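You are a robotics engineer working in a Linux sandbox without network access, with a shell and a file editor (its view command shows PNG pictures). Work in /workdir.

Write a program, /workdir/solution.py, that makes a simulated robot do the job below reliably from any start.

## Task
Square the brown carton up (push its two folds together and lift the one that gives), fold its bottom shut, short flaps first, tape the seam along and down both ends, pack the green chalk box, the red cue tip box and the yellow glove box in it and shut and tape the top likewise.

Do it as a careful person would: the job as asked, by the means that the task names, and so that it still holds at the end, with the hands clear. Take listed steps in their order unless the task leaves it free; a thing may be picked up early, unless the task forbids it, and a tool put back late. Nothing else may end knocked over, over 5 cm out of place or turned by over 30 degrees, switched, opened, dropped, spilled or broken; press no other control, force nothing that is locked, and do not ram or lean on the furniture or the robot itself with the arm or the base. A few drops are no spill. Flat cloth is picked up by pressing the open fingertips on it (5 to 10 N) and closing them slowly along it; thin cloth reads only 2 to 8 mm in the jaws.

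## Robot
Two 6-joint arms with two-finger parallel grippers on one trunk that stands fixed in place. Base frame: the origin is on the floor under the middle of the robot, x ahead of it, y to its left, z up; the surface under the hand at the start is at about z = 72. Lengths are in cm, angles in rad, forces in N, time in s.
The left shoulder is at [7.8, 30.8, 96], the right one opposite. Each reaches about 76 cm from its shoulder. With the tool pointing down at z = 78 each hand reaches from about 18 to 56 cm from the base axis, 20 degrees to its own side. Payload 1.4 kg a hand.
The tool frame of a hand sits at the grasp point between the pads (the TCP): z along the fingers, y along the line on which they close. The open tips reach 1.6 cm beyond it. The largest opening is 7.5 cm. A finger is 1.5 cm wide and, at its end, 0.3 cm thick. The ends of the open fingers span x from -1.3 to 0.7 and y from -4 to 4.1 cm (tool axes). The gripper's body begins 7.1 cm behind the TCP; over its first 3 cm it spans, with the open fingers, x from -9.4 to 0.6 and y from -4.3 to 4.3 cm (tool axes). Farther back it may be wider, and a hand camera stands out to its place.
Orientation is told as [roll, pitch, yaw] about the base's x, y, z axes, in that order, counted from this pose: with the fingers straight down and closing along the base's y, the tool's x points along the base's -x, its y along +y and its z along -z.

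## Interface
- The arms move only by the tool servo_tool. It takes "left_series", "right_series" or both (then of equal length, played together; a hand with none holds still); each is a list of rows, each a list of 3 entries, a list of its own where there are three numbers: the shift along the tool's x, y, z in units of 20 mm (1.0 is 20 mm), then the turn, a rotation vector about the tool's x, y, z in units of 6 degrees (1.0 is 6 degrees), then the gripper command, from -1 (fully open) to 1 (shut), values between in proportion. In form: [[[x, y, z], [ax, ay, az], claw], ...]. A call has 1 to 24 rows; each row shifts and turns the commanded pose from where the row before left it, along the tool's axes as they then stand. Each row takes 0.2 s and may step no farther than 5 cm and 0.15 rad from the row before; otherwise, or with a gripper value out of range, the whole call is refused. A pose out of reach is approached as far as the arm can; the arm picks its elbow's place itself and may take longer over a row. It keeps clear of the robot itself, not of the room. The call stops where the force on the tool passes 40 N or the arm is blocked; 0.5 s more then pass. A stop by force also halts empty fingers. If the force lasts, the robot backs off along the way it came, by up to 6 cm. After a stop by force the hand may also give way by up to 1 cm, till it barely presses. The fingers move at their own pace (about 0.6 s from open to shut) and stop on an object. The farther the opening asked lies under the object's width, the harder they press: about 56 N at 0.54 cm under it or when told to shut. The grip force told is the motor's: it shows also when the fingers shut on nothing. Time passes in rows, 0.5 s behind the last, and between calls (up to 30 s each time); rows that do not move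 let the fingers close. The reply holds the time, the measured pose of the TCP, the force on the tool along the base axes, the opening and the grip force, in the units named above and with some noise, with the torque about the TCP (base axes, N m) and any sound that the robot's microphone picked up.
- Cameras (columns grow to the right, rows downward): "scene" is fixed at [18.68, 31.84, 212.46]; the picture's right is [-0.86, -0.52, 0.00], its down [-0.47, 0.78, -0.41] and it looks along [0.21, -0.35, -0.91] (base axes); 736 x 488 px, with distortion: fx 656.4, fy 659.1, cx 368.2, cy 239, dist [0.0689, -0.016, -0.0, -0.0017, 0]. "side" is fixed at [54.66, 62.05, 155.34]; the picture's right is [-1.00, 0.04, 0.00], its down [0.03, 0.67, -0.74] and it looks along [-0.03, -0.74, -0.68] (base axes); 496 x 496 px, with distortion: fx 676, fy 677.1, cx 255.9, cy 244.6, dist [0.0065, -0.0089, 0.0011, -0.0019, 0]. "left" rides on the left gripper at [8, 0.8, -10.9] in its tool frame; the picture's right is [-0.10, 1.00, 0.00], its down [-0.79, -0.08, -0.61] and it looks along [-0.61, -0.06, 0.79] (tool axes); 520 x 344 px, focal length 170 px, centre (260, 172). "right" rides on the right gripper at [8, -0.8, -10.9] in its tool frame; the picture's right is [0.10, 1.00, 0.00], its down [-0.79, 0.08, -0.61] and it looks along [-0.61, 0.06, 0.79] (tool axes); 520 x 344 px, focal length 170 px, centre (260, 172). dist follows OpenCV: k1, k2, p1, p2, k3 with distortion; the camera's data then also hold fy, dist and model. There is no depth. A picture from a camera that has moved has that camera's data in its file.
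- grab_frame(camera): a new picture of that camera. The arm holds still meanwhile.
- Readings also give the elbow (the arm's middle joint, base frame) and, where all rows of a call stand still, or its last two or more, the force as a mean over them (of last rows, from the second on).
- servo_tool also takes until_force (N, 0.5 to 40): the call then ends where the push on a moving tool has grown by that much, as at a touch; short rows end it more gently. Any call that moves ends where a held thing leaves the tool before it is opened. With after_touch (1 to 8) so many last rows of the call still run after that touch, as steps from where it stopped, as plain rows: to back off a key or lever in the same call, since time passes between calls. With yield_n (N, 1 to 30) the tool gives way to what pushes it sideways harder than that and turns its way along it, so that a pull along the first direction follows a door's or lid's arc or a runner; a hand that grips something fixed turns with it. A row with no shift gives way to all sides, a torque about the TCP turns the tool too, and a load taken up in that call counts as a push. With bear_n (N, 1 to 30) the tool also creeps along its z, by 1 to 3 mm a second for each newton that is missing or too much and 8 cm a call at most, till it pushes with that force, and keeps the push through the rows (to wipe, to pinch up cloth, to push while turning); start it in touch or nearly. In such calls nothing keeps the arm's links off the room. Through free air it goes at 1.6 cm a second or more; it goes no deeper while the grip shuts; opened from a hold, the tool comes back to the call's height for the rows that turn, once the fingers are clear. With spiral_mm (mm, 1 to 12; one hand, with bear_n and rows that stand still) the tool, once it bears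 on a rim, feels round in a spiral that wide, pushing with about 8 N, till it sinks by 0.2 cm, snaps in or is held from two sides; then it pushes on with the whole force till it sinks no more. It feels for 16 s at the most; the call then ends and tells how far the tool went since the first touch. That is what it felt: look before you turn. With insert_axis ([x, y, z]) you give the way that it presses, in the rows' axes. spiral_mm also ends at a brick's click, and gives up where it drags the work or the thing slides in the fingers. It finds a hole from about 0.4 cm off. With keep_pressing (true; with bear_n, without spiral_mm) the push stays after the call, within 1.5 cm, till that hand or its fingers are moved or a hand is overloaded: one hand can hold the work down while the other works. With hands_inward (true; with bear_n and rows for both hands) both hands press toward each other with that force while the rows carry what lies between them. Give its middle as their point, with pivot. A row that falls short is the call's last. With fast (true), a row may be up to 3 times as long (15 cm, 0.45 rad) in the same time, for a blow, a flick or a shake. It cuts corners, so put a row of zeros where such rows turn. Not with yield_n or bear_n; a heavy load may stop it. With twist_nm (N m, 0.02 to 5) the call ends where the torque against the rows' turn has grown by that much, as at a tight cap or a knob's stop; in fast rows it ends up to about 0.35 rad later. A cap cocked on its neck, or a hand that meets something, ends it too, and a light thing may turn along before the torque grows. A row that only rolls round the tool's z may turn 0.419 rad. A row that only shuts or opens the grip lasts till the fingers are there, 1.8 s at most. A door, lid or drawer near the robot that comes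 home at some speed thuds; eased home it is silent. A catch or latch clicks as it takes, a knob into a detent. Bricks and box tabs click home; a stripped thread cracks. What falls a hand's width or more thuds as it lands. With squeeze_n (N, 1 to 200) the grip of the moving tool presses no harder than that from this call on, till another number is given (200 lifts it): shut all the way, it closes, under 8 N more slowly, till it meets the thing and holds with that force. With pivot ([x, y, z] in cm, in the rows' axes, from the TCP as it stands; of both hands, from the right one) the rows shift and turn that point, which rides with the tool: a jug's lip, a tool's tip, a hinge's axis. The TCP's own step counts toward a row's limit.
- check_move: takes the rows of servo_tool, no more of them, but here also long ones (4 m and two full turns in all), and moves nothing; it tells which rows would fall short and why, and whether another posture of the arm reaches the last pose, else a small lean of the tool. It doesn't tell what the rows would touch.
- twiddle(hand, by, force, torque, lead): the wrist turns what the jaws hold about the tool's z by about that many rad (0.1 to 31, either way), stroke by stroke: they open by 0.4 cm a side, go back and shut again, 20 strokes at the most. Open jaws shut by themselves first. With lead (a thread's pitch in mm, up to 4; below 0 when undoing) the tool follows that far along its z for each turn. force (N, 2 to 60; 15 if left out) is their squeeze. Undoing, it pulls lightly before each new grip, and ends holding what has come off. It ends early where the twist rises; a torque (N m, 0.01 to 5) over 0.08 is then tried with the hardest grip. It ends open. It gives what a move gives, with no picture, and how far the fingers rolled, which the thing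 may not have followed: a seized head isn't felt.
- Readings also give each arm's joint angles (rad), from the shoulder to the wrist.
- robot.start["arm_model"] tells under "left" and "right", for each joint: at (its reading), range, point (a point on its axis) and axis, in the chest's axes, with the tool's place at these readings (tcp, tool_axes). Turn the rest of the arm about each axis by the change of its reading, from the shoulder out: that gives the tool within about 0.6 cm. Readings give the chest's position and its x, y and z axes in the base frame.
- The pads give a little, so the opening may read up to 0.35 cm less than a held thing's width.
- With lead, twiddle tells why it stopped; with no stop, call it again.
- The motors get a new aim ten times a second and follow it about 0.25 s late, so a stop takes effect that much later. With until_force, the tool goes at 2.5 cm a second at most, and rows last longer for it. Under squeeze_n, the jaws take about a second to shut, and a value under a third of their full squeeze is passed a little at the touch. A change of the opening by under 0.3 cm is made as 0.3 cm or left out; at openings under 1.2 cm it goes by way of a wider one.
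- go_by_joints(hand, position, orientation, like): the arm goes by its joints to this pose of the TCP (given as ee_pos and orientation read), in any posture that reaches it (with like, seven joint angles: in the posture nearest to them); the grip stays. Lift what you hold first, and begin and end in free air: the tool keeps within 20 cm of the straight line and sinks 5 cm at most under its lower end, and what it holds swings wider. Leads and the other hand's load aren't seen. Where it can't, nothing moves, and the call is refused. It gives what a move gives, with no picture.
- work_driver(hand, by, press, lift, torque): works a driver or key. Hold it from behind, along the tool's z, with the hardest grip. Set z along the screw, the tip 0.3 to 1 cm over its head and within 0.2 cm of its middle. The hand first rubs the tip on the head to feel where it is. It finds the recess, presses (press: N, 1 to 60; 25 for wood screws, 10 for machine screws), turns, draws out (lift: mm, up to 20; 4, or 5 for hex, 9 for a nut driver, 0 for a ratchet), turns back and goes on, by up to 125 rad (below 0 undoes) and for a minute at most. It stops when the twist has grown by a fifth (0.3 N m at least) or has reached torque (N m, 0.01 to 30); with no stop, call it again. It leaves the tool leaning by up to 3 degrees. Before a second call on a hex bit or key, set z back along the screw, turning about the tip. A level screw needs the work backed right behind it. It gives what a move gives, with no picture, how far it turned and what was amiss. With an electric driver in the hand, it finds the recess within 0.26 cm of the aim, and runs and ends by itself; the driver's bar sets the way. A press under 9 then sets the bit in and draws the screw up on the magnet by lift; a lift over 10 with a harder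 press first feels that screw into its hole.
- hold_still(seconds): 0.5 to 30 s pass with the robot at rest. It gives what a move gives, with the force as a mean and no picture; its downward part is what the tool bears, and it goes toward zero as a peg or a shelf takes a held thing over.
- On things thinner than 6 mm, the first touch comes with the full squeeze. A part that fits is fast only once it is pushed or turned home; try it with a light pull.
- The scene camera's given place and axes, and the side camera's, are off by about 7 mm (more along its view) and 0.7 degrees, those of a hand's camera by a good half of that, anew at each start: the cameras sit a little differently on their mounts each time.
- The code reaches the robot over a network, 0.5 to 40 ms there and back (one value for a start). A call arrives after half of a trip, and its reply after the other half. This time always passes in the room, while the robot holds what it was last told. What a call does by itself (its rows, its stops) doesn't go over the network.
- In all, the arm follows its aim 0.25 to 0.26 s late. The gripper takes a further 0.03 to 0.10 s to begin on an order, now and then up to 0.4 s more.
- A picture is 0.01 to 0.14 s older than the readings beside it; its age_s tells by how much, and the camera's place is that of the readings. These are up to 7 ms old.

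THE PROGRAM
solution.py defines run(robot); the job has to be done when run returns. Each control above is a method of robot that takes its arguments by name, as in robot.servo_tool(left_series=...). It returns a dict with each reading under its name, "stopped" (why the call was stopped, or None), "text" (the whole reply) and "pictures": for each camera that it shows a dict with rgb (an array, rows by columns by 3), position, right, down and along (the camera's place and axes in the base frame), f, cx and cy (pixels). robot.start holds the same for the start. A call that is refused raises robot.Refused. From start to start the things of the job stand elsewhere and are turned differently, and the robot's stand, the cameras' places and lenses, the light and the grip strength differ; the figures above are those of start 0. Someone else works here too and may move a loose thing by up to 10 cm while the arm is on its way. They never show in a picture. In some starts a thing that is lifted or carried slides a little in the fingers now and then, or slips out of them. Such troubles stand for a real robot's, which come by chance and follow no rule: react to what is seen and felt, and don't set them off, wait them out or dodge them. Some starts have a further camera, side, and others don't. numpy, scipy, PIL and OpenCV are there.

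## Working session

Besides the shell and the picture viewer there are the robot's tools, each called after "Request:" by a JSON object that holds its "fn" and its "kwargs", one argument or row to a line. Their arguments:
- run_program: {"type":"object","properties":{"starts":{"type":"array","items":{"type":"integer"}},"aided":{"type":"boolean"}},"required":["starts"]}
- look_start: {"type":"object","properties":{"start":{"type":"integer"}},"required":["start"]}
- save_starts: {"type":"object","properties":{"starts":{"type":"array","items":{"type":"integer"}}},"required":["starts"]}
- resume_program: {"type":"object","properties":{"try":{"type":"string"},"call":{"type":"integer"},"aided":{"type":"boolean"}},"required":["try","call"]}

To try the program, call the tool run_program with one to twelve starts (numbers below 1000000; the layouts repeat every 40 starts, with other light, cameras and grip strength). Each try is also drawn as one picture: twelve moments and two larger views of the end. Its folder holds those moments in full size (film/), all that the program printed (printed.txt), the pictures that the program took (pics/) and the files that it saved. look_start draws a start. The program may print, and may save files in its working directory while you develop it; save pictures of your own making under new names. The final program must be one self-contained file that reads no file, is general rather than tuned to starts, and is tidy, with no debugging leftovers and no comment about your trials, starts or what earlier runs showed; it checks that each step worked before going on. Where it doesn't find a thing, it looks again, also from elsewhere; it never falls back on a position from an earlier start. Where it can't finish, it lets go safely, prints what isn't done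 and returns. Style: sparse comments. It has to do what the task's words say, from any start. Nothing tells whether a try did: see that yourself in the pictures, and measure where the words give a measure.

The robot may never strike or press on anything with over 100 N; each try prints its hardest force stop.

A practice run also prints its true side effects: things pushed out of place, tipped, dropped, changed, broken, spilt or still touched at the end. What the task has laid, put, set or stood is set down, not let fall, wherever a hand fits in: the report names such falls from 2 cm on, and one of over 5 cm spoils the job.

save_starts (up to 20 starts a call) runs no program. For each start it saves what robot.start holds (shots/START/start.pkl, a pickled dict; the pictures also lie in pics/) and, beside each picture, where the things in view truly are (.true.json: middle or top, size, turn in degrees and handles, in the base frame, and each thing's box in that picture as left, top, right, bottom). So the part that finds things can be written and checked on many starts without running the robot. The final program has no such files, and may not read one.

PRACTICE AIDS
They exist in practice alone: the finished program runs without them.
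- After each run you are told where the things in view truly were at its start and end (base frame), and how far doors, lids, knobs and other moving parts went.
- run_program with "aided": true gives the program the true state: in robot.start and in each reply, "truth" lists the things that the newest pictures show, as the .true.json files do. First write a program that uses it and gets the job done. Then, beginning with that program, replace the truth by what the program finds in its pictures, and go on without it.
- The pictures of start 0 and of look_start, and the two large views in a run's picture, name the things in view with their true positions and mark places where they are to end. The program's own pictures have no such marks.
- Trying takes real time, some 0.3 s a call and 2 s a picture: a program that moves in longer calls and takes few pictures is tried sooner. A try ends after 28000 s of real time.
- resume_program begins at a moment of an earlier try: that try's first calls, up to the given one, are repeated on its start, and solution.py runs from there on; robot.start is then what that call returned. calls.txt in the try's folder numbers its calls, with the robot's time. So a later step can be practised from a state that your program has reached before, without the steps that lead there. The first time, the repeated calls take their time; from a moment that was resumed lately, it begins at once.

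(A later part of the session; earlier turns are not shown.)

```bash
cd /workdir && sed -n 1,172p src/f_steps.py
```

```text
# ---------------------------------------------------------------- opening the carton

# A step as planned: the least room it leaves, where the hands begin, the action, and the room that a lone hand takes.
Plan = namedtuple('Plan', 'room ready act sweep cost', defaults=(NOTHING, 0))
FREE = Way(force=0 * Z)


def lone(options, ready, act):
    return Plan(options.room[0], ready, act, np.vstack([hulls[0] for hulls in options.hulls]), options.cost[0])


def better(plans):
    return max(plans, key=lambda plan: worth(plan.room) - plan.cost)


def dragging(carton, goal, blocks):
    """Both hands press on the flat carton and draw it toward a pose."""
    options, tracks = {}, {}
    poses, up = [carton.but(x) for x in [carton.x[:3]] + carton.toward(goal, 4)], 15 * np.sin(carton.x[3] * DEG) * Z
    for h, along in (('left', (-8, -3, 2)), ('right', (12, 17, 22))):
        R = tacky(cone(-Z, (15, 35, 55), 8))
        i, s, t = combinations(range(len(R)), along, (-3.5, 3.5))
        spots = np.c_[s, t, np.interp(s, [-11, 4], [.8, 1.3])]
        tracks[h] = R[i], [tcp(place(pose.at, pose.axes, spots), R[i], -Z) for pose in poses]
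        options[h] = rate(h, [Stage(P + 1.2 * Z, R[i], blocks, 0, -9 * Z) for P in tracks[h][1][::2]],
                          .03 * abs(s - 7.5 + 12 * -SIDE[h]) + R[i, 2, 2] + 1)
    *picks, spare = pair(options['left'], options['right'], [(k, k) for k in range(3)])
    tracks = {h: (tracks[h][0][i], np.array(tracks[h][1])[:, i]) for h, i in zip(HANDS, picks)}

    def act(arms):
        arms.move(step=1, **{h: Way(P[0] + Z) for h, (_, P) in tracks.items()})
        arms.move(step=.4, **{h: Way(P[0], force=-9 * Z) for h, (_, P) in tracks.items()})
        arms.move(step=.7, **{h: [Way(q, force=-9 * Z + 4.5 * (q - p) / max(norm(q - p), .5)) for p, q in zip(P, P[1:])]
                              for h, (_, P) in tracks.items()})
        arms.move(**{h: [Way(force=-6 * Z), Way(P[-1] + Z, force=0 * Z), Way(P[-1] + 4 * Z + up)] for h, (_, P) in tracks.items()})
        return poses[-1]

    return Plan(spare, {h: Way(P[0] + 3 * Z + up, R, 0) for h, (R, P) in tracks.items()}, act)


def near_fold(carton, angle):
    e = carton.axes[:, 0]
    return carton.at + 11 * e + .4 * Z + 15 * tilted(e, Z, angle)


def strength(h, P, R, push):
    """How hard a hand can push before its joints lag too far."""
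    return MOST_LEAD / norm(spring(h, chain(h, joints(h, P, R)[0]), push + 0 * P), axis=-1)


def shoved(carton):
    return carton.but(carton.x[:2] + 1.8 * carton.axes[:2, 0])


def squaring(flat, blocks, higher=0, squeeze=32):
    """The left fingertips shove the carton against the right ones, and these lift the fold that gives.

    That takes least force with the tips' leading edges just under the creases. So the tips stand on the table, leaning
    as far as puts those edges there, and the right ones then stay in the notch that opens at their fold."""
    carton, (e, t, _) = shoved(flat), flat.axes.T
    L = cone(-Z, (25, 35, 45, 55), 24)
    lead, low, vague = nose(L, e, .8)
    far = carton.at - 11 * e + low[:, None] * Z - lead
    bears = strength('left', far, L, e) + 5
    stop = rate('left', [Stage(far - 3.8 * e + Z, L, blocks), Stage(far - e + Z, L, blocks + carton.but(85, 3).blocks(), 0, 24 * e)],
                20 * np.maximum(abs(low - .29) - .04, 0) + 8 * vague + np.maximum(squeeze - bears, 0) / 3)
    lean, side, roll = combinations((12, 18, 24, 30, 36), np.arange(-40, 41, 10), np.arange(0, 360, 15))
    R = {a: frame(tilted(tilted(-Z, -e, np.interp(a, [20, 60], [1, 0]) * (lean - 12) + 12), t, side), x=tilted(-t, -e, roll))
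         for a in (2, 14, 20, 30, 40, 55, 70, 82)}
    lead, over, vague = nose(R[2], -e, 1.3)
    close, edge = carton.at + 26 * e + over[:, None] * Z - lead, apply(np.swapaxes(R[2], 1, 2), lead)
    P = {a: near_fold(carton, a) - .2 * Z * (a > 25) - apply(R[a], edge) for a in R}
    pushes = strength('right', P[14], R[14], -e)
    lift = rate('right', [Stage(close + .8 * Z, R[2], blocks), Stage(P[14], R[14], blocks, 0, -28 * e)]
                + [Stage(P[a], R[a], blocks) for a in (40, 82)],
                8 * vague + 10 * np.maximum(abs(over - .92 - higher) - .05, 0) + abs(side) / 100
                + np.maximum(squeeze - pushes, 0) / 3 + np.maximum(norm((close - BASE['right'])[:, :2], axis=1) - 33, 0) / 2)
    i, j, spare = pair(stop, lift, [(0, 0)] + [(1, k) for k in range(4)])
    first, folds = {'left': L[i], 'right': R[2][j]}, {'left': far[i], 'right': close[j]}
    feet, squeeze = {'left': far[i] - 3.8 * e, 'right': close[j]}, min(squeeze, bears[i], pushes[j])

    def act(arms):
        def given():
            tips = [p + Q @ (first[h].T @ (carton.at + s * e - folds[h])) for h, s in (('left', -11), ('right', 26))
                    for p, Q in [arms.pose(h)]]
            return 37 - norm(tips[0] - tips[1])

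        def press(up, left, right):
            arms.move(step=.5, left=Way(force=left * e - 6 * Z), right=Way(start + up * Z, force=-right * (e + .08 * Z)))

        def arc(*stations):
            pushes = [f * unit(carton.at - 11 * e - near_fold(carton, a)) for a, f in stations]
            arms.move(step=1, left=[Way(force=-.9 * (push @ e) * e - 5 * Z) for push in pushes],
                      right=[Way(P[a][j] + start - close[j], R[a][j], force=push) for (a, _), push in zip(stations, pushes)])

        arms.move(step=1, **{h: Way(p + 1.6 * Z) for h, p in feet.items()})
        arms.move(step=.3, **{h: Way(p + .1 * Z, force=-4 * Z) for h, p in feet.items()})
        error = {h: arms.pose(h)[0] - p for h, p in feet.items()}
        if max(abs(error[h][2]) for h in HANDS) > 1.2:
            raise Trouble('a fingertip has not come down on the table')
        shove = far[i] + error['left'] * Z + (error['right'] @ e) * e
        arms.move(step=.4, left=[Way(force=-2.5 * Z), Way(shove, force=4 * e - 2.5 * Z), Way(force=11 * e - 4.5 * Z)],
                  right=[Way(), Way(), Way(force=-3 * e - 4 * Z)])
        start = arms.pose('right')[0] - .5 * e
        arms.move(left=Way(force=13 * e - 5 * Z), right=Way(start, force=-13 * e - 4 * Z))
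        before = given()
        if before > 3.5:
            raise Trouble('a fingertip has slipped over its fold')
        press(1.5, 15, 17)
        press(3, 20, 24)
        more = [np.clip(37 - norm(arms.read[h + '_force']), 0, max(squeeze - 24, 0)) for h in HANDS]
        press(3, 20 + more[0], 24 + more[1])
        # A fold that lifts the fingertip by itself gets less push, or it would run off the tip.
        if arms.pose('right')[0][2] > arms.goal('right')[0][2] + .7:
            arc((20, 17), (30, 12), (40, 10))
        else:
            arms.wait(2.5)
            arc((20, 22), (30, 15), (40, 12))
        if not 1.4 < given() - before < 6:
            arms.move(step=1, left=[Way(), FREE], right=[Way(start + .5 * Z, first['right'], force=-10 * e), FREE])
            raise Trouble('the folds do not give')
        arc((55, 9), (70, 7), (82, 5))
        arms.wait(3)
        arc((70, 2), (55, 1), (40, 0))
        arms.move(left=Way(far[i] - 2.3 * e + 3 * Z, force=0 * Z), right=Way(P[30][j] + 3.5 * e, R[40][j]))
        return carton.but(30, 3)

    cost = stop.cost[stop.index == i][0] + lift.cost[lift.index == j][0]
    corners = np.array([near_fold(carton, a) - 12.55 * t for a in range(25, 70, 4)])
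    return Plan(min(spare, max(2.2 - .6 * cost, -1), 2 * distance(corners, [PLATE]).min() - 1), {h: Way(feet[h] + 4 * Z, first[h], 0) for h in HANDS}, act)


def on_end_wall(carton, R, angle, gap):
    """The TCP for a finger that leans on the near end wall, or on the fold above it while the wall overhangs."""
    e = carton.axes[:, 0]
    finger = np.maximum(angle, np.arctan2(-R[..., 2, 2], -R[..., 2] @ e) / DEG)
    return tcp(near_fold(carton, angle) - 1.8 * tilted(e, Z, finger) + gap * tilted(-Z, e, finger), R)


def overfolding(carton, blocks):
    """The left hand pins a flap while the right one pushes the walls past square, so that they stay square."""
    (e, t, _), rest = carton.axes.T, min(carton.x[3], 80)
    L, off = near(frame(t - Z, x=e), 32)
    i, along = combinations(range(len(L)), (-2, 1, 4))
    L, pins = L[i], tcp(carton.at + along[:, None] * e - 11.2 * t + .4 * Z, L[i], -Z)
    walls = blocks + carton.but(rest, 3).blocks()
    pin = rate('left', [Stage(pins + 1.2 * Z - 5 * L[..., 2], L, walls),
                        Stage(pins + 1.2 * Z, L, walls + carton.but(137, 3).blocks(), 0, -10 * Z)], off[i] + abs(along - 1) / 15)
    lean, side, roll = combinations((9, 20, 30), np.arange(-30, 31, 10), (-15, 0, 15, 30, 45))
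    R = frame(tilted(tilted(-Z, -e, lean), t, side), x=tilted(-t, -e, roll))
    push = rate('right', [Stage(on_end_wall(carton, R, a, gap), R, blocks + carton.but(a, 3).blocks())
                          for a, gap in ((rest, 3), (90, 2), (112, 2), (135, 2))], lean / 60 + abs(side) / 50 + abs(roll) / 90)
    i, j, spare = pair(pin, push, [(0, 0)] + [(1, k) for k in range(4)])
    L, pin, R = L[i], pins[i], R[j]

    def arc(angles, force):
        return [Way(on_end_wall(carton, R, a, .5), force=force * tilted(Z, -e, max(a, 90))) for a in angles]

    def act(arms):
        arms.move(step=1.2, left=Way(pin + Z), right=Way(on_end_wall(carton, R, rest, 1)))
        arms.move(step=.4, left=Way(pin, force=-10 * Z))
        arms.move(step=1.2, right=arc(np.linspace(rest + 5, 135, 12), 3))
        arms.wait(6)
        arms.move(step=1.5, right=arc(range(125, 74, -10), 0) + [Way(on_end_wall(carton, R, 75, 3) + 2 * Z)])
        arms.move(left=[Way(pin + Z, force=0 * Z), Way(pin + Z - 5 * L[:, 2])])
        return carton.but(87, 3)

    return Plan(spare, {'left': Way(pin + Z - 5 * L[:, 2], L, 0), 'right': Way(on_end_wall(carton, R, rest, 3), R, 0)}, act)
```

```bash
cd /workdir && cat src/b_arm.py
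```

```text
# ---------------------------------------------------------------- motion

Way = namedtuple('Way', 'p R opening force at', defaults=(None,) * 5)
Load = namedtuple('Load', 'weight centre balls thing origin', defaults=(None, None))
EMPTY = Load(0, 0 * Z, NOTHING)
MOST_LEAD = .49


class Arms:
    """Moves the hands in true coordinates, allowing for joint offsets, friction, loads and pushes."""

    def __init__(self, robot):
        self.robot, self.read, self.heard = robot, dict(robot.start), ''
        self.load = {h: EMPTY for h in HANDS}
        self.opening = {h: self.read[h + '_opening'] for h in HANDS}
        self.sent, self.aim, self.drag, self.wrench, self.unsure = {}, {}, {}, {}, {}
        for h in HANDS:
            self.reset(h)

    def angles(self, h):
        return np.delete(self.read[h + '_joint angles'], 2) + OFFSET[h]

    def reset(self, h):
        self.sent[h], self.aim[h] = self.angles(h) - OFFSET[h], self.angles(h)
        self.drag[h], self.wrench[h], self.unsure[h] = np.zeros(6), np.zeros(6), True

    def correct(self, h, offset, shift):
        self.aim[h] = self.aim[h] + offset
        OFFSET[h], SHIFT[h] = OFFSET[h] + offset, SHIFT[h] + shift

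    def pose(self, h):
        return chain(h, self.angles(h))[:2]

    def goal(self, h):
        return chain(h, self.aim[h])[:2]

    def hull(self, h):
        return hull(chain(h, self.angles(h)), self.width(h), self.load[h].balls)

    def width(self, h):
        return self.read[h + '_opening']

    def give(self, h, direction):
        """How far (cm) a newton bends the arm in a direction."""
        c = chain(h, self.aim[h])
        return (chain(h, self.aim[h] + spring(h, c, direction)).P - c.P) @ direction

    def carrying(self, *hands):
        return any(self.load[h].weight for h in hands)

    def note(self, reply):
        self.read.update({k: v for k, v in reply.items() if k != 'pictures'})
        self.heard += reply.get('heard') or ''

    def wait(self, seconds):
        self.note(self.robot.hold_still(seconds=seconds))

    def lead(self, h, Q, opening, wrenches):
        """The joint commands under which the arm comes to the true angles Q and exerts the wrenches."""
        c, load, drags = chain(h, Q), self.load[h], []
        for step in np.diff(np.vstack([self.aim[h], Q]), axis=0):
            drags.append(np.clip((drags[-1] if drags else self.drag[h]) + step / (.3 * DEG), -1, 1))
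        weight = load.weight * Z
        free = Q + lag(c, np.array(drags), load.weight)
        free += spring(h, c, weight + 0 * c.P, np.cross(c.R @ load.centre / 100, weight))
        push = spring(h, c, wrenches[:, :3], wrenches[:, 3:])
        push /= np.maximum(norm(push, axis=1, keepdims=True) / MOST_LEAD, 1)
        tries = limited(h, free + np.linspace(1, 0, 11)[:, None, None] * push, .01)
        allowed = guard(h, tries, opening) > 0
        allowed[-1] = True
        return tries[allowed.argmax(0), np.arange(len(Q))] - OFFSET[h], drags[-1]

    def play(self, tracks, leeway=3, **options):
        """Run tracks of (true joint angles, opening, wrench), one a hand; rows may fall a little short."""
        tracks = {h: [np.array(column) for column in zip(*track)] for h, track in tracks.items()}
        led, needs = {}, []
        for h, (Q, openings, wrenches) in tracks.items():
            commands, self.drag[h] = self.lead(h, Q, openings.max(), wrenches)
            led[h] = np.vstack([self.sent[h], commands])
            c = chain(h, led[h])
            needs += [norm(np.diff(c.P, axis=0), axis=1) / 4.5,
                      norm(rotvec(np.swapaxes(c.R[:-1], 1, 2) @ c.R[1:]), axis=1) / .135]
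        parts = np.maximum(np.ceil(np.max(needs, 0)), 1).astype(int)
        steps = [(i, (k + 1) / n) for i, n in enumerate(parts) for k in range(n)]
        for first in range(0, len(steps), 24):
            batch, rows, sent = steps[first:first + 24], {}, {}
            for h, (_, openings, _) in tracks.items():
                sent[h] = np.array([self.sent[h]] + [led[h][i] * (1 - u) + led[h][i + 1] * u for i, u in batch])
                c = chain(h, sent[h])
                back = np.swapaxes(c.R[:-1], 1, 2)
                shifts = (back @ np.diff(c.P, axis=0)[..., None])[..., 0] / 2
                turns = rotvec(back @ c.R[1:]) / (6 * DEG)
                rows[h + '_series'] = [[s.tolist(), t.tolist(), float(np.clip(1 - openings[i] / 3.75, -1, 1))]
                                       for s, t, (i, _) in zip(shifts, turns, batch)]
            try:
                reply = self.robot.servo_tool(**rows, **options)
            except self.robot.Refused as refusal:
                raise Trouble(str(refusal))
            self.note(reply)
            why = reply['stopped'] or next((f'{key}: {reply[key]}' for key in reply if 'out of reach' in key), '')
            row = re.search(r'row (\d+)', why)
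            done = min(int(row[1]), len(batch)) if row else len(batch)
            end = batch[done - 1][0]
            for h, (Q, openings, wrenches) in tracks.items():
                self.sent[h], self.aim[h] = sent[h][done], Q[end]
                self.opening[h], self.wrench[h] = openings[end], wrenches[end]
                if reply['stopped'] and f'({OTHER[h]} hand)' not in why:
                    self.reset(h)
                elif why:
                    self.sent[h], self.unsure[h] = sent[h][done - 1:done + 1].mean(0), True
            short = re.search(r'short by ([\d.]+) cm', why)
            lacking = float(short[1]) + .2 if short else 1 if 'left the tool' in why and not self.carrying(*tracks) else np.inf
            if lacking < min(leeway, 1.5):
                rest = {h: list(zip(*track))[min(end + bool(short), len(track[0]) - 1):] for h, track in tracks.items()}
                return self.play(rest, leeway - lacking, **options) if end + bool(short) < len(parts) else None
            if why:
                raise Trouble(why)

    def move(self, step=2.5, swing=.09, rows=1, squeeze=None, **hands):
        """Lead hands in straight lines through ways; what a way leaves out stays as it is."""
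        hands = {h: [ways] if isinstance(ways, Way) else ways for h, ways in hands.items()}
        now = {h: (*self.goal(h), self.opening[h], self.wrench[h]) for h in hands}
        tracks = {h: [] for h in hands}
        for i in range(max(map(len, hands.values()))):
            then, count = {}, rows
            for h, ways in hands.items():
                way = ways[i] if i < len(ways) else Way()
                p, R, opening = (old if new is None else new for old, new in zip(now[h], way[:3]))
                wrench = now[h][3]
                if way.force is not None:
                    wrench = np.r_[way.force, np.cross(0 * Z if way.at is None else way.at - p, way.force) / 100]
                then[h] = p, R, opening, wrench
                count = max(count, norm(p - now[h][0]) / step, norm(rotvec(now[h][1].T @ R)) / swing,
                            norm((wrench - now[h][3])[:3]) / 1.5, norm((wrench - now[h][3])[3:]) / .3)
            count = int(np.ceil(count - 1e-6))
            u = np.arange(1, count + 1)[:, None] / count
            for h in hands:
                (p0, R0, _, w0), (p1, R1, opening, w1) = now[h], then[h]
                Q = joints(h, p0 + (p1 - p0) * u, R0 @ Rotation.from_rotvec(rotvec(R0.T @ R1) * u).as_matrix())[0]
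                if norm(chain(h, Q[-1]).P - p1) > 3 or slack(h, Q).min() < -.15:
                    raise Trouble(f'the {h} hand cannot reach')
                tracks[h] += [(limited(h, q), opening, w0 + (w1 - w0) * k) for q, k in zip(Q, u)]
            now = then
        self.play(tracks, **({} if squeeze is None else {'squeeze_n': squeeze}))

    def grip(self, h, opening, squeeze=200):
        self.move(rows=4 if opening else 7, squeeze=squeeze, **{h: Way(opening=opening)})

    def withdraw(self, h):
        """Draw a hand back or up, whichever there is room for."""
        p, R = self.goal(h)
        shifts = np.array([2 * Z - 5 * R[:, 2], -5 * R[:, 2], 5 * Z, 4 * Z + 3 * X, 4 * Z - 3 * X, 3 * Z, Z - 2 * R[:, 2]])
        Q, margin = joints(h, p + shifts, np.broadcast_to(R, (len(shifts), 3, 3)))
        body = hull(chain(h, Q), self.width(h), self.load[h].balls)
        spare = np.min([10 * margin, guard(h, Q, self.width(h)), apart(body, self.hull(OTHER[h])) - .5], 0)
        if spare.max() > 0:
            self.move(step=1.5, **{h: Way(p + shifts[(spare > 0).argmax()], force=0 * Z)})

    def let_go(self):
        """Ease off, open hands that carry nothing, and draw back."""
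        with suppress(Trouble):
            self.move(rows=4, **{h: Way(*self.pose(h), force=0 * Z) for h in HANDS})
        for h in HANDS:
            if not self.carrying(h) and self.width(h) < 7:
                with suppress(Trouble):
                    self.grip(h, min(self.width(h) + 3.5, 7.5))
            with suppress(Trouble):
                self.withdraw(h)

    def settle(self, h):
        """Name the commanded pose anew: it is lost at a stop, and drifts when rows fall short by too little to be told."""
        if self.unsure[h]:
            self.reset(h)
        c = chain(h, self.sent[h])
        try:
            self.note(self.robot.go_by_joints(
                hand=h, position=(c.P - SHIFT[h]).tolist(), like=np.insert(self.sent[h], 2, 0).tolist(),
                orientation=Rotation.from_matrix(c.R * [-1, 1, -1]).as_euler('xyz').tolist()))
            self.unsure[h] = False
        except self.robot.Refused:
            pass

    def glide(self, **routes):
        """Follow routes of joint angles through free air; hands given together arrive together."""
        fine, count = {}, 1
        for h, route in routes.items():
            if self.unsure[h]:
                self.settle(h)
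            points = np.vstack([self.aim[h]] + list(route))
            Q = np.vstack([np.linspace(a, b, 20) for a, b in zip(points, points[1:])])
            c = chain(h, Q)
            pace = np.max([norm(np.diff(c.P, axis=0), axis=1) / 3.6, abs(np.diff(Q, axis=0)).max(1) / .11,
                           norm(rotvec(np.swapaxes(c.R[:-1], 1, 2) @ c.R[1:]), axis=1) / .11], 0)
            fine[h] = Q, np.r_[0, np.cumsum(pace + 1e-9)] * (1.25 if self.load[h].weight else 1)
            count = max(count, int(np.ceil(fine[h][1][-1])))
        u = np.r_[np.arange(1, count) / count, 1 - .35 / count, 1]
        self.play({h: [(q, self.opening[h], np.zeros(6)) for q in np.transpose([np.interp(u * t[-1], t, j) for j in Q.T])]
                   for h, (Q, t) in fine.items()})
        for h in routes:
            if norm(self.pose(h)[0] - self.goal(h)[0]) > .75:
                self.settle(h)

    def route(self, h, goal, blocks, other, opening, seed):
        """Joint angles that lead to the goal, and by how much they lack the room that is wanted."""
        rng, start, held, weights = np.random.default_rng(seed), self.aim[h], self.load[h].balls, vec(1.5, 1.5, 1.2, .8, .8, .4)
        blocks = list(blocks) + [TOP]

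        def clear(Q):
            c = chain(h, Q)
            body = np.concatenate([skin(c, opening, held), links(c)], -2)
            return np.stack([room(body, blocks), np.minimum(guard(h, Q, opening), room(body, [PLATE])) + 1,
                             apart(hull(c, opening, held), other) - 1.2], -1)

        ends = clear(np.array([start, goal])) - .3

        def lack(Q):
            eased = [e + 5 * norm((Q - q) * weights, axis=-1)[..., None] for e, q in zip(ends, (start, goal))]
            return np.maximum(np.minimum(3, np.minimum(*eased)) - clear(Q), 0).max(-1)

        plain, drawn = [start, goal], []
        for q, far in ((start, goal), (goal, start)):
            c = chain(h, q)
            shifts = np.vstack([vec([8, 0], [16, 0], [24, 0], [2, -6], [6, -11]) @ [Z, c.R[:, 2]], rng.uniform(.2, 1, (120, 1)) * (
                5 * rng.normal(size=(120, 3)) + rng.uniform([0, -12], [20, 0], (120, 2)) @ [Z, c.R[:, 2]])])
            near = joints(h, c.P + shifts, np.broadcast_to(c.R, (125, 3, 3)))[0]
            plain.append(limited(h, near[:5], .02))
            drawn.append(near[5:] + (far - q) * rng.uniform(0, .6, (120, 6)) * (rng.random((120, 1)) < .5))
        between = start + (goal - start) * rng.random((160, 6)) + rng.normal(size=(160, 6)) * [.25, .2, .3, .3, .25, .2]
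        drawn = limited(h, np.vstack(drawn + [between - rng.random((160, 1)) * [0, .5, .2, 0, 0, 0]]), .08)
        nodes = np.vstack(plain + [drawn[np.argsort(lack(drawn) + .01 * rng.random(len(drawn)))[:40 + 35 * seed]]])
        length = norm((nodes[:, None] - nodes) * weights, axis=-1)
        lacks, checked, best = 0 * length, set(), (np.inf, None, None)
        for attempt in range(120):
            if attempt == 1:
                u = np.linspace(0, 1, 12)[1:, None, None, None] ** 2
                lacks[:2] = np.maximum(lacks[:2], lack(nodes[:2, None] * (1 - u) + nodes * u).max(0))
                lacks[:, :2] = lacks[:2].T
            if attempt == 12:
                i, j = np.triu_indices(len(nodes))
                lacks[i, j] = lacks[j, i] = np.maximum(lacks[i, j], lack((nodes[i] + nodes[j]) / 2))
            before, path = dijkstra(length + .1 + 4 * lacks, indices=1, return_predecessors=True)[1], [0]
            while path[-1] != 1:
                path.append(before[path[-1]])
            edges = list(zip(path, path[1:]))
            fresh = set(edges) - checked
            for i, j in fresh:
                lacks[i, j] = lacks[j, i] = lack(np.linspace(nodes[i], nodes[j], int(length[i, j] * 16) + 3)).max()
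            checked |= fresh
            total = sum(length[e] + .1 + 4 * lacks[e] for e in edges)
            if total < best[0]:
                best = total, nodes[path[1:]], max(lacks[e] for e in edges)
            if not fresh or total < length[0, 1] + .2:
                break
        return best[1:]

    def travel(self, h, goal, blocks, opening=None):
        """Go through free air to a way, or to joint angles."""
        if isinstance(goal, Way):
            opening, (goal, margin) = goal.opening, joints(h, goal.p, goal.R)
            if margin < -.03:
                raise Trouble(f'the {h} hand cannot reach')
        opening = self.opening[h] if opening is None else opening
        for seed in range(3):
            route, lack = self.route(h, limited(h, goal), blocks, self.hull(OTHER[h]), max(opening, self.width(h)), seed)
            if lack < 1.6 + .4 * seed:
                self.opening[h] = opening
                try:
                    return self.glide(**{h: route})
                except Trouble as trouble:
                    if 'out of reach' not in str(trouble):
                        raise
        raise NoWay(f'the {h} hand finds no free way')
```

```bash
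cd /workdir && cat dev/sq2.py; dev/py dev/sq.py 127_start271 127_start275 127_start268 127_start283 127_start281 127_start280 127_start282 127_start279 127_start270 127_start294 2>&1 | cut -c1-190
```

```text
"""sq2.py runs...: every squaring attempt; forces (along, up) wanted and read at the first squeeze and at the hold"""
from an import *
import re,sys
for run in sys.argv[1:]:
    L=rlog(run); tr=open(f'/workdir/runs/{run}/trace.txt').read().split('\n'); G_=glances(run)
    for k,l in enumerate(tr):
        if 'ACT squaring' not in l: continue
        a=int(l.split()[0]); e_=next(m for m in tr[k+1:] if 'done' in m or 'TROUBLE' in m); b=int(e_.split()[0]); g=G_[max(n for n in G_ if n<=a)]
        f=g['T']['brown carton']; A=spin(2,f['yaw']*DEG); after=G_[min(n for n in G_ if n>b)]['T']['brown carton back wall']['now']
        S=[(e[0],e[2]) for e in L if e[1]=='state' and a<e[0]<=b]; C={e[0]:e[3] for e in L if e[1]=='servo_tool'}; out=[]
        for n,s in S[3:6]:
            out.append(' '.join('%s %3.0f>%3.0f,%3.0f'%(h[0],s[h][3][:3]@A[:,0],-vec(*C[n][h+'_force'])@A[:,0],-C[n][h+'_force'][2]) for h in s))
        print(run[9:],a,'%3.0f'%(180-after),' | '.join(out))
start271 87  the folds do not give T41 yaw-133
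    l g(0.6 0.4 0.7) e(0.1 -0.9 0.4) -1.5,-0.6,0.3 2.8,-0.3,0.6 2.9,-0.4,0.4 2.9,-0.5,0.5 3.2,-0.5,0.5 3.5,-0.7,0.5
    r g(-0.5 -0.2 0.9) e(-0.4 -0.9 -0.4) 3.1,0.7,0.5 3.0,0.7,0.5 2.8,0.7,0.6 2.6,1.7,1.5 2.2,1.4,3.3 2.1,1.4,3.5
start271 113  the folds do not give T40 yaw-127
    l g(0.5 0.5 0.7) e(0.3 -0.8 0.5) -1.7,-0.4,0.3 3.0,-0.5,0.5 3.0,-0.5,0.5 3.2,-0.6,0.4 3.9,-0.8,0.5 4.2,-1.0,0.5
    r g(-0.5 -0.4 0.8) e(-0.2 -0.8 -0.6) 2.8,0.1,0.6 2.7,0.2,0.7 2.5,0.2,0.7 2.2,0.6,2.1 0.1,0.6,5.0 -0.0,0.5,5.0
start271 179  the folds do not give T36 yaw-119
    l g(-0.0 0.6 0.8) e(0.5 -0.7 0.5) -2.7,-0.1,-0.1 2.1,-0.2,0.1 2.3,-0.2,0.1 2.3,-0.2,0.1 2.8,-0.4,0.2 11.7,-5.5,0.5
    r g(-0.5 0.2 0.8) e(-0.8 -0.2 -0.5) 3.0,-0.7,0.5 2.9,-0.7,0.5 2.7,-0.7,0.6 2.4,-0.2,2.0 1.2,-0.2,4.5 -3.7,0.4,8.9
start271 233  the folds do not give T37 yaw-121
    l g(0.3 0.5 0.8) e(0.1 -0.9 0.5) -2.0,-0.5,0.0 2.9,-0.2,0.3 2.9,-0.3,0.3 3.0,-0.3,0.4 4.0,-0.6,0.4 12.3,-4.3,1.2
    r g(-0.5 -0.3 0.8) e(-0.7 -0.5 -0.6) 3.1,-0.2,0.5 3.0,-0.2,0.5 2.8,-0.3,0.6 2.6,-0.0,2.0 1.0,-0.4,4.9 -2.5,-2.3,8.7
start271 371  the folds do not give T34 yaw-126
    l g(0.5 0.5 0.7) e(-0.2 -0.7 0.6) -1.6,-0.2,0.3 2.4,0.1,0.4 2.5,0.3,0.4 2.5,0.4,0.4 2.6,0.4,0.5 3.0,0.4,0.9
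    r g(-0.6 0.1 0.8) e(-0.6 -0.7 -0.4) 2.9,-0.0,0.6 2.7,-0.0,0.6 2.5,0.0,0.7 2.3,0.1,1.9 1.8,0.1,4.0 1.2,-0.2,4.9
start271 398  the folds do not give T34 yaw-123
    l g(0.1 0.4 0.9) e(0.3 -0.9 0.4) -2.4,-0.3,-0.0 2.9,-0.1,0.2 3.0,-0.2,0.1 3.0,-0.2,0.2 3.1,-0.4,0.2 3.8,-0.7,0.2
    r g(-0.4 -0.4 0.9) e(-0.3 -0.8 -0.5) 2.9,-0.1,0.4 2.8,-0.0,0.5 2.7,0.0,0.5 2.3,0.3,1.9 1.6,0.4,4.3 0.5,0.5,5.4
start275 74  the folds do not give T42 yaw-134
    l g(0.5 0.5 0.7) e(0.4 -0.8 0.4) -1.5,-0.1,0.1 3.8,0.2,0.5 4.0,0.2,0.5 4.2,0.1,0.4 4.4,0.2,0.5 4.9,0.3,0.6
    r g(-0.5 -0.3 0.8) e(-0.3 -0.8 -0.5) 3.6,1.0,0.7 3.6,1.0,0.7 3.4,0.9,0.9 3.2,1.8,1.9 2.8,1.1,3.7 2.6,0.6,4.2
start275 101 OK T41 yaw-127
    l g(0.0 0.6 0.8) e(0.6 -0.6 0.5) -1.9,0.1,-0.1 4.3,-0.2,0.2 4.5,-0.2,0.2 4.5,-0.2,0.1 5.3,-0.5,0.2 5.7,-0.5,0.3
    r g(-0.5 -0.3 0.8) e(-0.5 -0.7 -0.6) 3.7,0.4,0.7 3.6,0.4,0.7 3.4,0.3,0.9 3.1,0.3,2.4 1.1,-0.1,5.0 1.0,-0.1,5.1
start275 140  the folds do not give T42 yaw-130
    l g(0.6 0.4 0.7) e(0.1 -0.9 0.4) -1.6,0.5,0.4 4.2,0.1,0.5 4.3,0.1,0.4 4.4,0.2,0.5 4.8,0.2,0.6 5.4,0.2,0.6
    r g(-0.4 -0.3 0.9) e(-0.7 -0.5 -0.5) 3.8,-0.0,0.6 3.8,-0.1,0.6 3.7,-0.2,0.7 3.5,-0.2,2.1 3.0,-0.2,4.0 2.8,-0.4,4.3
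start275 181  the folds do not give T40 yaw-130
    l g(0.5 0.5 0.7) e(-0.1 -0.8 0.6) -1.4,0.5,0.3 4.0,0.2,0.5 4.1,0.3,0.5 4.2,0.5,0.6 4.5,0.4,0.6 5.5,0.5,1.2
    r g(-0.6 -0.1 0.8) e(-0.5 -0.7 -0.5) 3.7,0.6,0.7 3.6,0.6,0.8 3.3,0.5,0.9 3.1,0.8,2.4 2.4,0.7,4.8 1.0,0.6,6.1
start275 236  stopped in row 13 (le T44 yaw-133
    l g(0.7 0.4 0.6) e(0.2 -0.9 0.4) -1.0,-0.3,0.3 2.6,-0.1,0.7
    r g(-0.6 -0.1 0.8) e(-0.5 -0.7 -0.5) 4.0,0.6,0.7 4.0,0.7,0.9
start275 301  the folds do not give T36 yaw-123
    l g(0.1 0.6 0.8) e(0.4 -0.8 0.5) -1.6,0.1,-0.2 3.6,0.4,0.1 3.6,0.4,0.1 3.7,0.4,0.1 3.9,0.4,0.1 14.4,-5.2,1.6
    r g(-0.4 -0.5 0.8) e(-0.3 -0.8 -0.6) 3.4,0.2,0.6 3.2,0.3,0.6 3.0,0.1,0.7 2.8,0.7,2.1 2.3,0.7,4.1 -3.0,0.7,9.0
start275 342  stopped in row 14 (le T40 yaw-118
    l g(0.5 0.5 0.7) e(0.3 -0.9 0.3) -1.6,-0.6,-0.1 0.9,0.2,0.5
    r g(-0.4 -0.5 0.8) e(-0.8 -0.2 -0.5) 3.7,-0.8,0.6 3.6,-0.8,0.7
start275 419  the folds do not give T35 yaw-128
    l g(0.4 0.6 0.7) e(0.0 -0.8 0.6) -1.6,0.3,-0.0 3.5,0.4,0.2 3.6,0.4,0.3 3.7,0.5,0.3 4.0,0.6,0.3 13.3,-4.9,0.9
    r g(-0.5 -0.4 0.8) e(-0.2 -0.8 -0.6) 3.2,0.4,0.7 3.1,0.4,0.7 2.9,0.4,0.8 2.7,0.8,2.1 2.1,0.8,4.3 -3.1,2.3,8.8
start268 132  the folds do not give T31 yaw-136
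    l g(0.4 0.4 0.8) e(0.1 -0.9 0.4) -1.7,0.2,0.0 2.6,0.5,0.2 2.7,0.5,0.2 2.8,0.5,0.2 3.0,0.5,0.2 3.2,0.5,0.3
    r g(-0.5 -0.3 0.8) e(-0.3 -0.8 -0.5) 3.1,0.7,0.7 3.0,0.8,0.7 2.9,0.9,0.6 2.6,1.5,1.8 2.3,2.1,3.4 2.2,2.2,3.4
start268 159  stopped in row 6 (lef T31 yaw-132
    l g(0.2 0.4 0.9) e(0.3 -0.9 0.3) -1.8,-0.1,-0.2 3.1,0.4,0.1 3.2,0.3,0.1 3.2,0.3,0.1 3.5,0.3,0.2 3.5,0.2,0.1
    r g(-0.5 -0.4 0.8) e(-0.2 -0.8 -0.6) 3.1,0.6,0.7 3.1,0.6,0.7 3.0,0.7,0.7 2.7,1.0,1.9 2.1,1.4,3.9 1.0,1.7,4.9
start268 201  the folds do not give T33 yaw-132
    l g(0.5 0.5 0.7) e(-0.1 -0.8 0.6) -1.2,-0.1,0.1 3.3,0.4,0.4 3.3,0.4,0.4 3.3,0.8,0.4 3.5,0.8,0.5 3.9,0.7,0.5
    r g(-0.5 -0.1 0.9) e(-0.7 -0.5 -0.5) 3.6,0.2,0.6 3.6,0.2,0.6 3.5,0.4,0.6 3.1,1.0,2.0 2.5,1.2,4.1 2.5,1.3,4.1
start268 243  stopped in row 7 (lef T30 yaw-128
    l g(0.6 0.4 0.7) e(0.0 -0.9 0.5) -1.7,0.2,0.2 2.9,0.3,0.4 3.1,0.3,0.4 3.1,0.2,0.4 3.3,0.1,0.4 3.7,0.0,0.4
    r g(-0.6 0.1 0.8) e(-0.7 -0.5 -0.5) 3.4,0.4,0.6 3.3,0.4,0.6 3.2,0.5,0.6 3.0,0.6,1.9 2.6,0.8,3.6 2.4,0.9,3.9
start268 287 OK T32 yaw-125
    l g(0.5 0.5 0.7) e(0.2 -0.8 0.5) -1.8,0.1,0.1 2.6,0.3,0.3 2.7,0.2,0.3 2.8,0.2,0.3 2.9,0.1,0.4 3.3,0.0,0.4
    r g(-0.4 -0.5 0.8) e(-0.5 -0.6 -0.6) 3.0,0.2,0.6 3.0,0.1,0.6 2.8,0.3,0.7 2.6,0.6,2.0 2.1,0.8,4.1 1.9,0.9,4.3
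start268 342  the folds do not give T32 yaw-122
    l g(0.5 0.5 0.7) e(0.2 -0.8 0.5) -1.9,0.2,0.1 3.1,0.4,0.4 3.1,0.3,0.3 3.2,0.3,0.4 3.3,0.3,0.4 15.8,-6.3,2.0
    r g(-0.4 -0.3 0.9) e(-0.7 -0.5 -0.5) 3.4,-0.0,0.6 3.4,0.0,0.6 3.3,0.1,0.6 3.0,0.7,2.1 2.5,0.7,4.1 -2.3,-0.1,8.9
start268 418  the folds do not give T30 yaw-122
    l g(0.5 0.5 0.7) e(-0.3 -0.7 0.7) -1.8,0.4,0.2 3.0,0.5,0.4 3.0,0.4,0.5 3.1,0.4,0.4 3.3,0.3,0.4 3.6,0.2,0.5
    r g(-0.4 -0.5 0.8) e(-0.3 -0.8 -0.6) 3.1,0.6,0.6 3.1,0.5,0.6 3.0,0.6,0.6 2.8,1.0,1.7 2.4,1.1,3.7 2.2,1.1,4.0
start268 461 OK T32 yaw-126
    l g(0.1 0.4 0.9) e(0.4 -0.9 0.3) -2.0,0.1,-0.1 2.1,0.6,0.1 2.1,0.5,0.1 2.1,0.5,0.1 2.3,0.4,0.1 2.6,0.4,0.2
    r g(-0.5 -0.3 0.8) e(-0.5 -0.7 -0.6) 2.8,0.8,0.7 2.7,0.9,0.7 2.4,0.9,0.7 2.2,1.6,2.2 1.8,1.7,3.9 1.6,1.8,4.4
start283 87  the folds do not give T37 yaw-128
    l g(0.4 0.4 0.8) e(-0.0 -0.9 0.4) -2.3,0.2,0.1 2.8,0.6,0.4 2.8,0.6,0.4 2.9,0.5,0.4 3.0,0.5,0.4 3.3,0.5,0.4
    r g(-0.4 -0.3 0.9) e(-0.1 -0.9 -0.4) 2.4,0.3,0.5 2.4,0.4,0.5 2.2,0.3,0.6 2.0,1.1,1.7 1.7,1.1,2.9 1.6,1.1,3.0
start283 113 OK T37 yaw-126
    l g(0.4 0.4 0.8) e(-0.0 -0.9 0.5) -2.0,0.2,0.1 2.7,0.6,0.2 2.8,0.7,0.3 2.9,0.6,0.3 3.1,0.6,0.4 3.4,0.5,0.4
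    r g(-0.5 -0.3 0.8) e(-0.3 -0.8 -0.5) 2.5,0.1,0.5 2.5,0.2,0.6 2.3,0.3,0.6 2.1,0.5,1.8 1.7,0.0,3.6 1.5,-0.3,4.2
start281 101  stopped in row 12 (le T48 yaw-116
    l g(0.5 0.5 0.7) e(0.3 -0.9 0.4) -2.3,-0.1,0.2 1.5,0.2,0.7
    r g(-0.5 -0.4 0.8) e(-0.8 -0.2 -0.6) 2.9,-0.9,0.2 3.1,-0.6,0.4
start281 139 OK T46 yaw-121
    l g(0.7 0.3 0.6) e(0.2 -0.9 0.3) -1.3,-0.5,0.4 3.5,-0.5,0.5 3.7,-0.6,0.5 3.9,-0.6,0.5 4.1,-0.5,0.7 4.6,-0.6,0.8
    r g(0.5 -0.4 0.8) e(0.2 -0.8 -0.5) 3.3,-2.3,0.4 3.1,-2.4,0.4 2.8,-2.6,0.4 2.5,-3.3,1.5 2.1,-3.5,3.1 2.0,-3.6,3.3
start280 105 OK T48 yaw-126
    l g(0.6 0.3 0.7) e(0.2 -0.9 0.3) -2.9,-0.2,0.1 2.1,-0.0,0.3 2.2,-0.0,0.3 2.3,-0.0,0.3 2.7,0.0,0.4 3.2,0.0,0.4
    r g(-0.5 -0.3 0.8) e(-0.5 -0.7 -0.6) 2.1,0.6,0.2 1.9,0.7,0.3 1.5,0.7,0.3 1.3,1.0,1.8 0.9,0.9,3.6 0.5,0.7,4.1
start282 77 OK T30 yaw-112
    l g(0.5 0.5 0.7) e(0.0 -0.8 0.6) -2.0,0.1,0.1 2.9,0.1,0.2 3.0,0.0,0.2 3.0,0.1,0.2 3.2,0.1,0.2 3.6,0.0,0.3
    r g(-0.5 -0.3 0.8) e(-0.7 -0.5 -0.6) 3.0,-0.6,0.4 2.9,-0.4,0.4 2.6,-0.1,0.4 2.3,-0.3,1.9 2.0,-0.2,3.5 1.8,-0.2,3.7
start279 75 OK T27 yaw-120
    l g(0.3 0.5 0.8) e(0.1 -0.9 0.5) -2.3,-0.5,-0.0 2.8,-0.3,0.2 2.9,-0.4,0.2 2.9,-0.3,0.2 3.1,-0.3,0.2 3.4,-0.3,0.3
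    r g(-0.5 -0.3 0.8) e(-0.5 -0.7 -0.6) 2.9,-0.4,0.4 2.8,-0.4,0.5 2.6,-0.4,0.6 2.3,-0.0,1.7 1.9,0.5,3.4 1.7,0.5,3.6
start270 151 OK T37 yaw-142
    l g(0.6 0.4 0.7) e(0.2 -0.9 0.3) -1.4,-0.5,0.0 3.6,-0.2,0.3 3.7,-0.3,0.2 3.8,-0.2,0.3 4.0,-0.1,0.3 4.2,0.0,0.4
    r g(-0.5 -0.3 0.8) e(-0.3 -0.8 -0.5) 3.3,0.4,0.2 3.3,0.5,0.2 3.2,0.6,0.2 3.0,1.0,1.4 2.5,1.6,2.8 2.5,1.7,2.9
start294 117 OK T31 yaw-126
    l g(0.6 0.4 0.7) e(0.0 -0.9 0.5) -2.0,-0.8,0.4 3.0,-0.5,0.6 3.2,-0.6,0.5 3.3,-0.6,0.5 3.4,-0.7,0.5 3.8,-0.7,0.6
    r g(-0.5 -0.3 0.9) e(-0.5 -0.7 -0.5) 3.2,0.3,0.4 3.1,0.2,0.4 3.0,0.2,0.5 2.8,0.8,1.7 2.6,1.1,3.3 2.3,0.7,3.6
```

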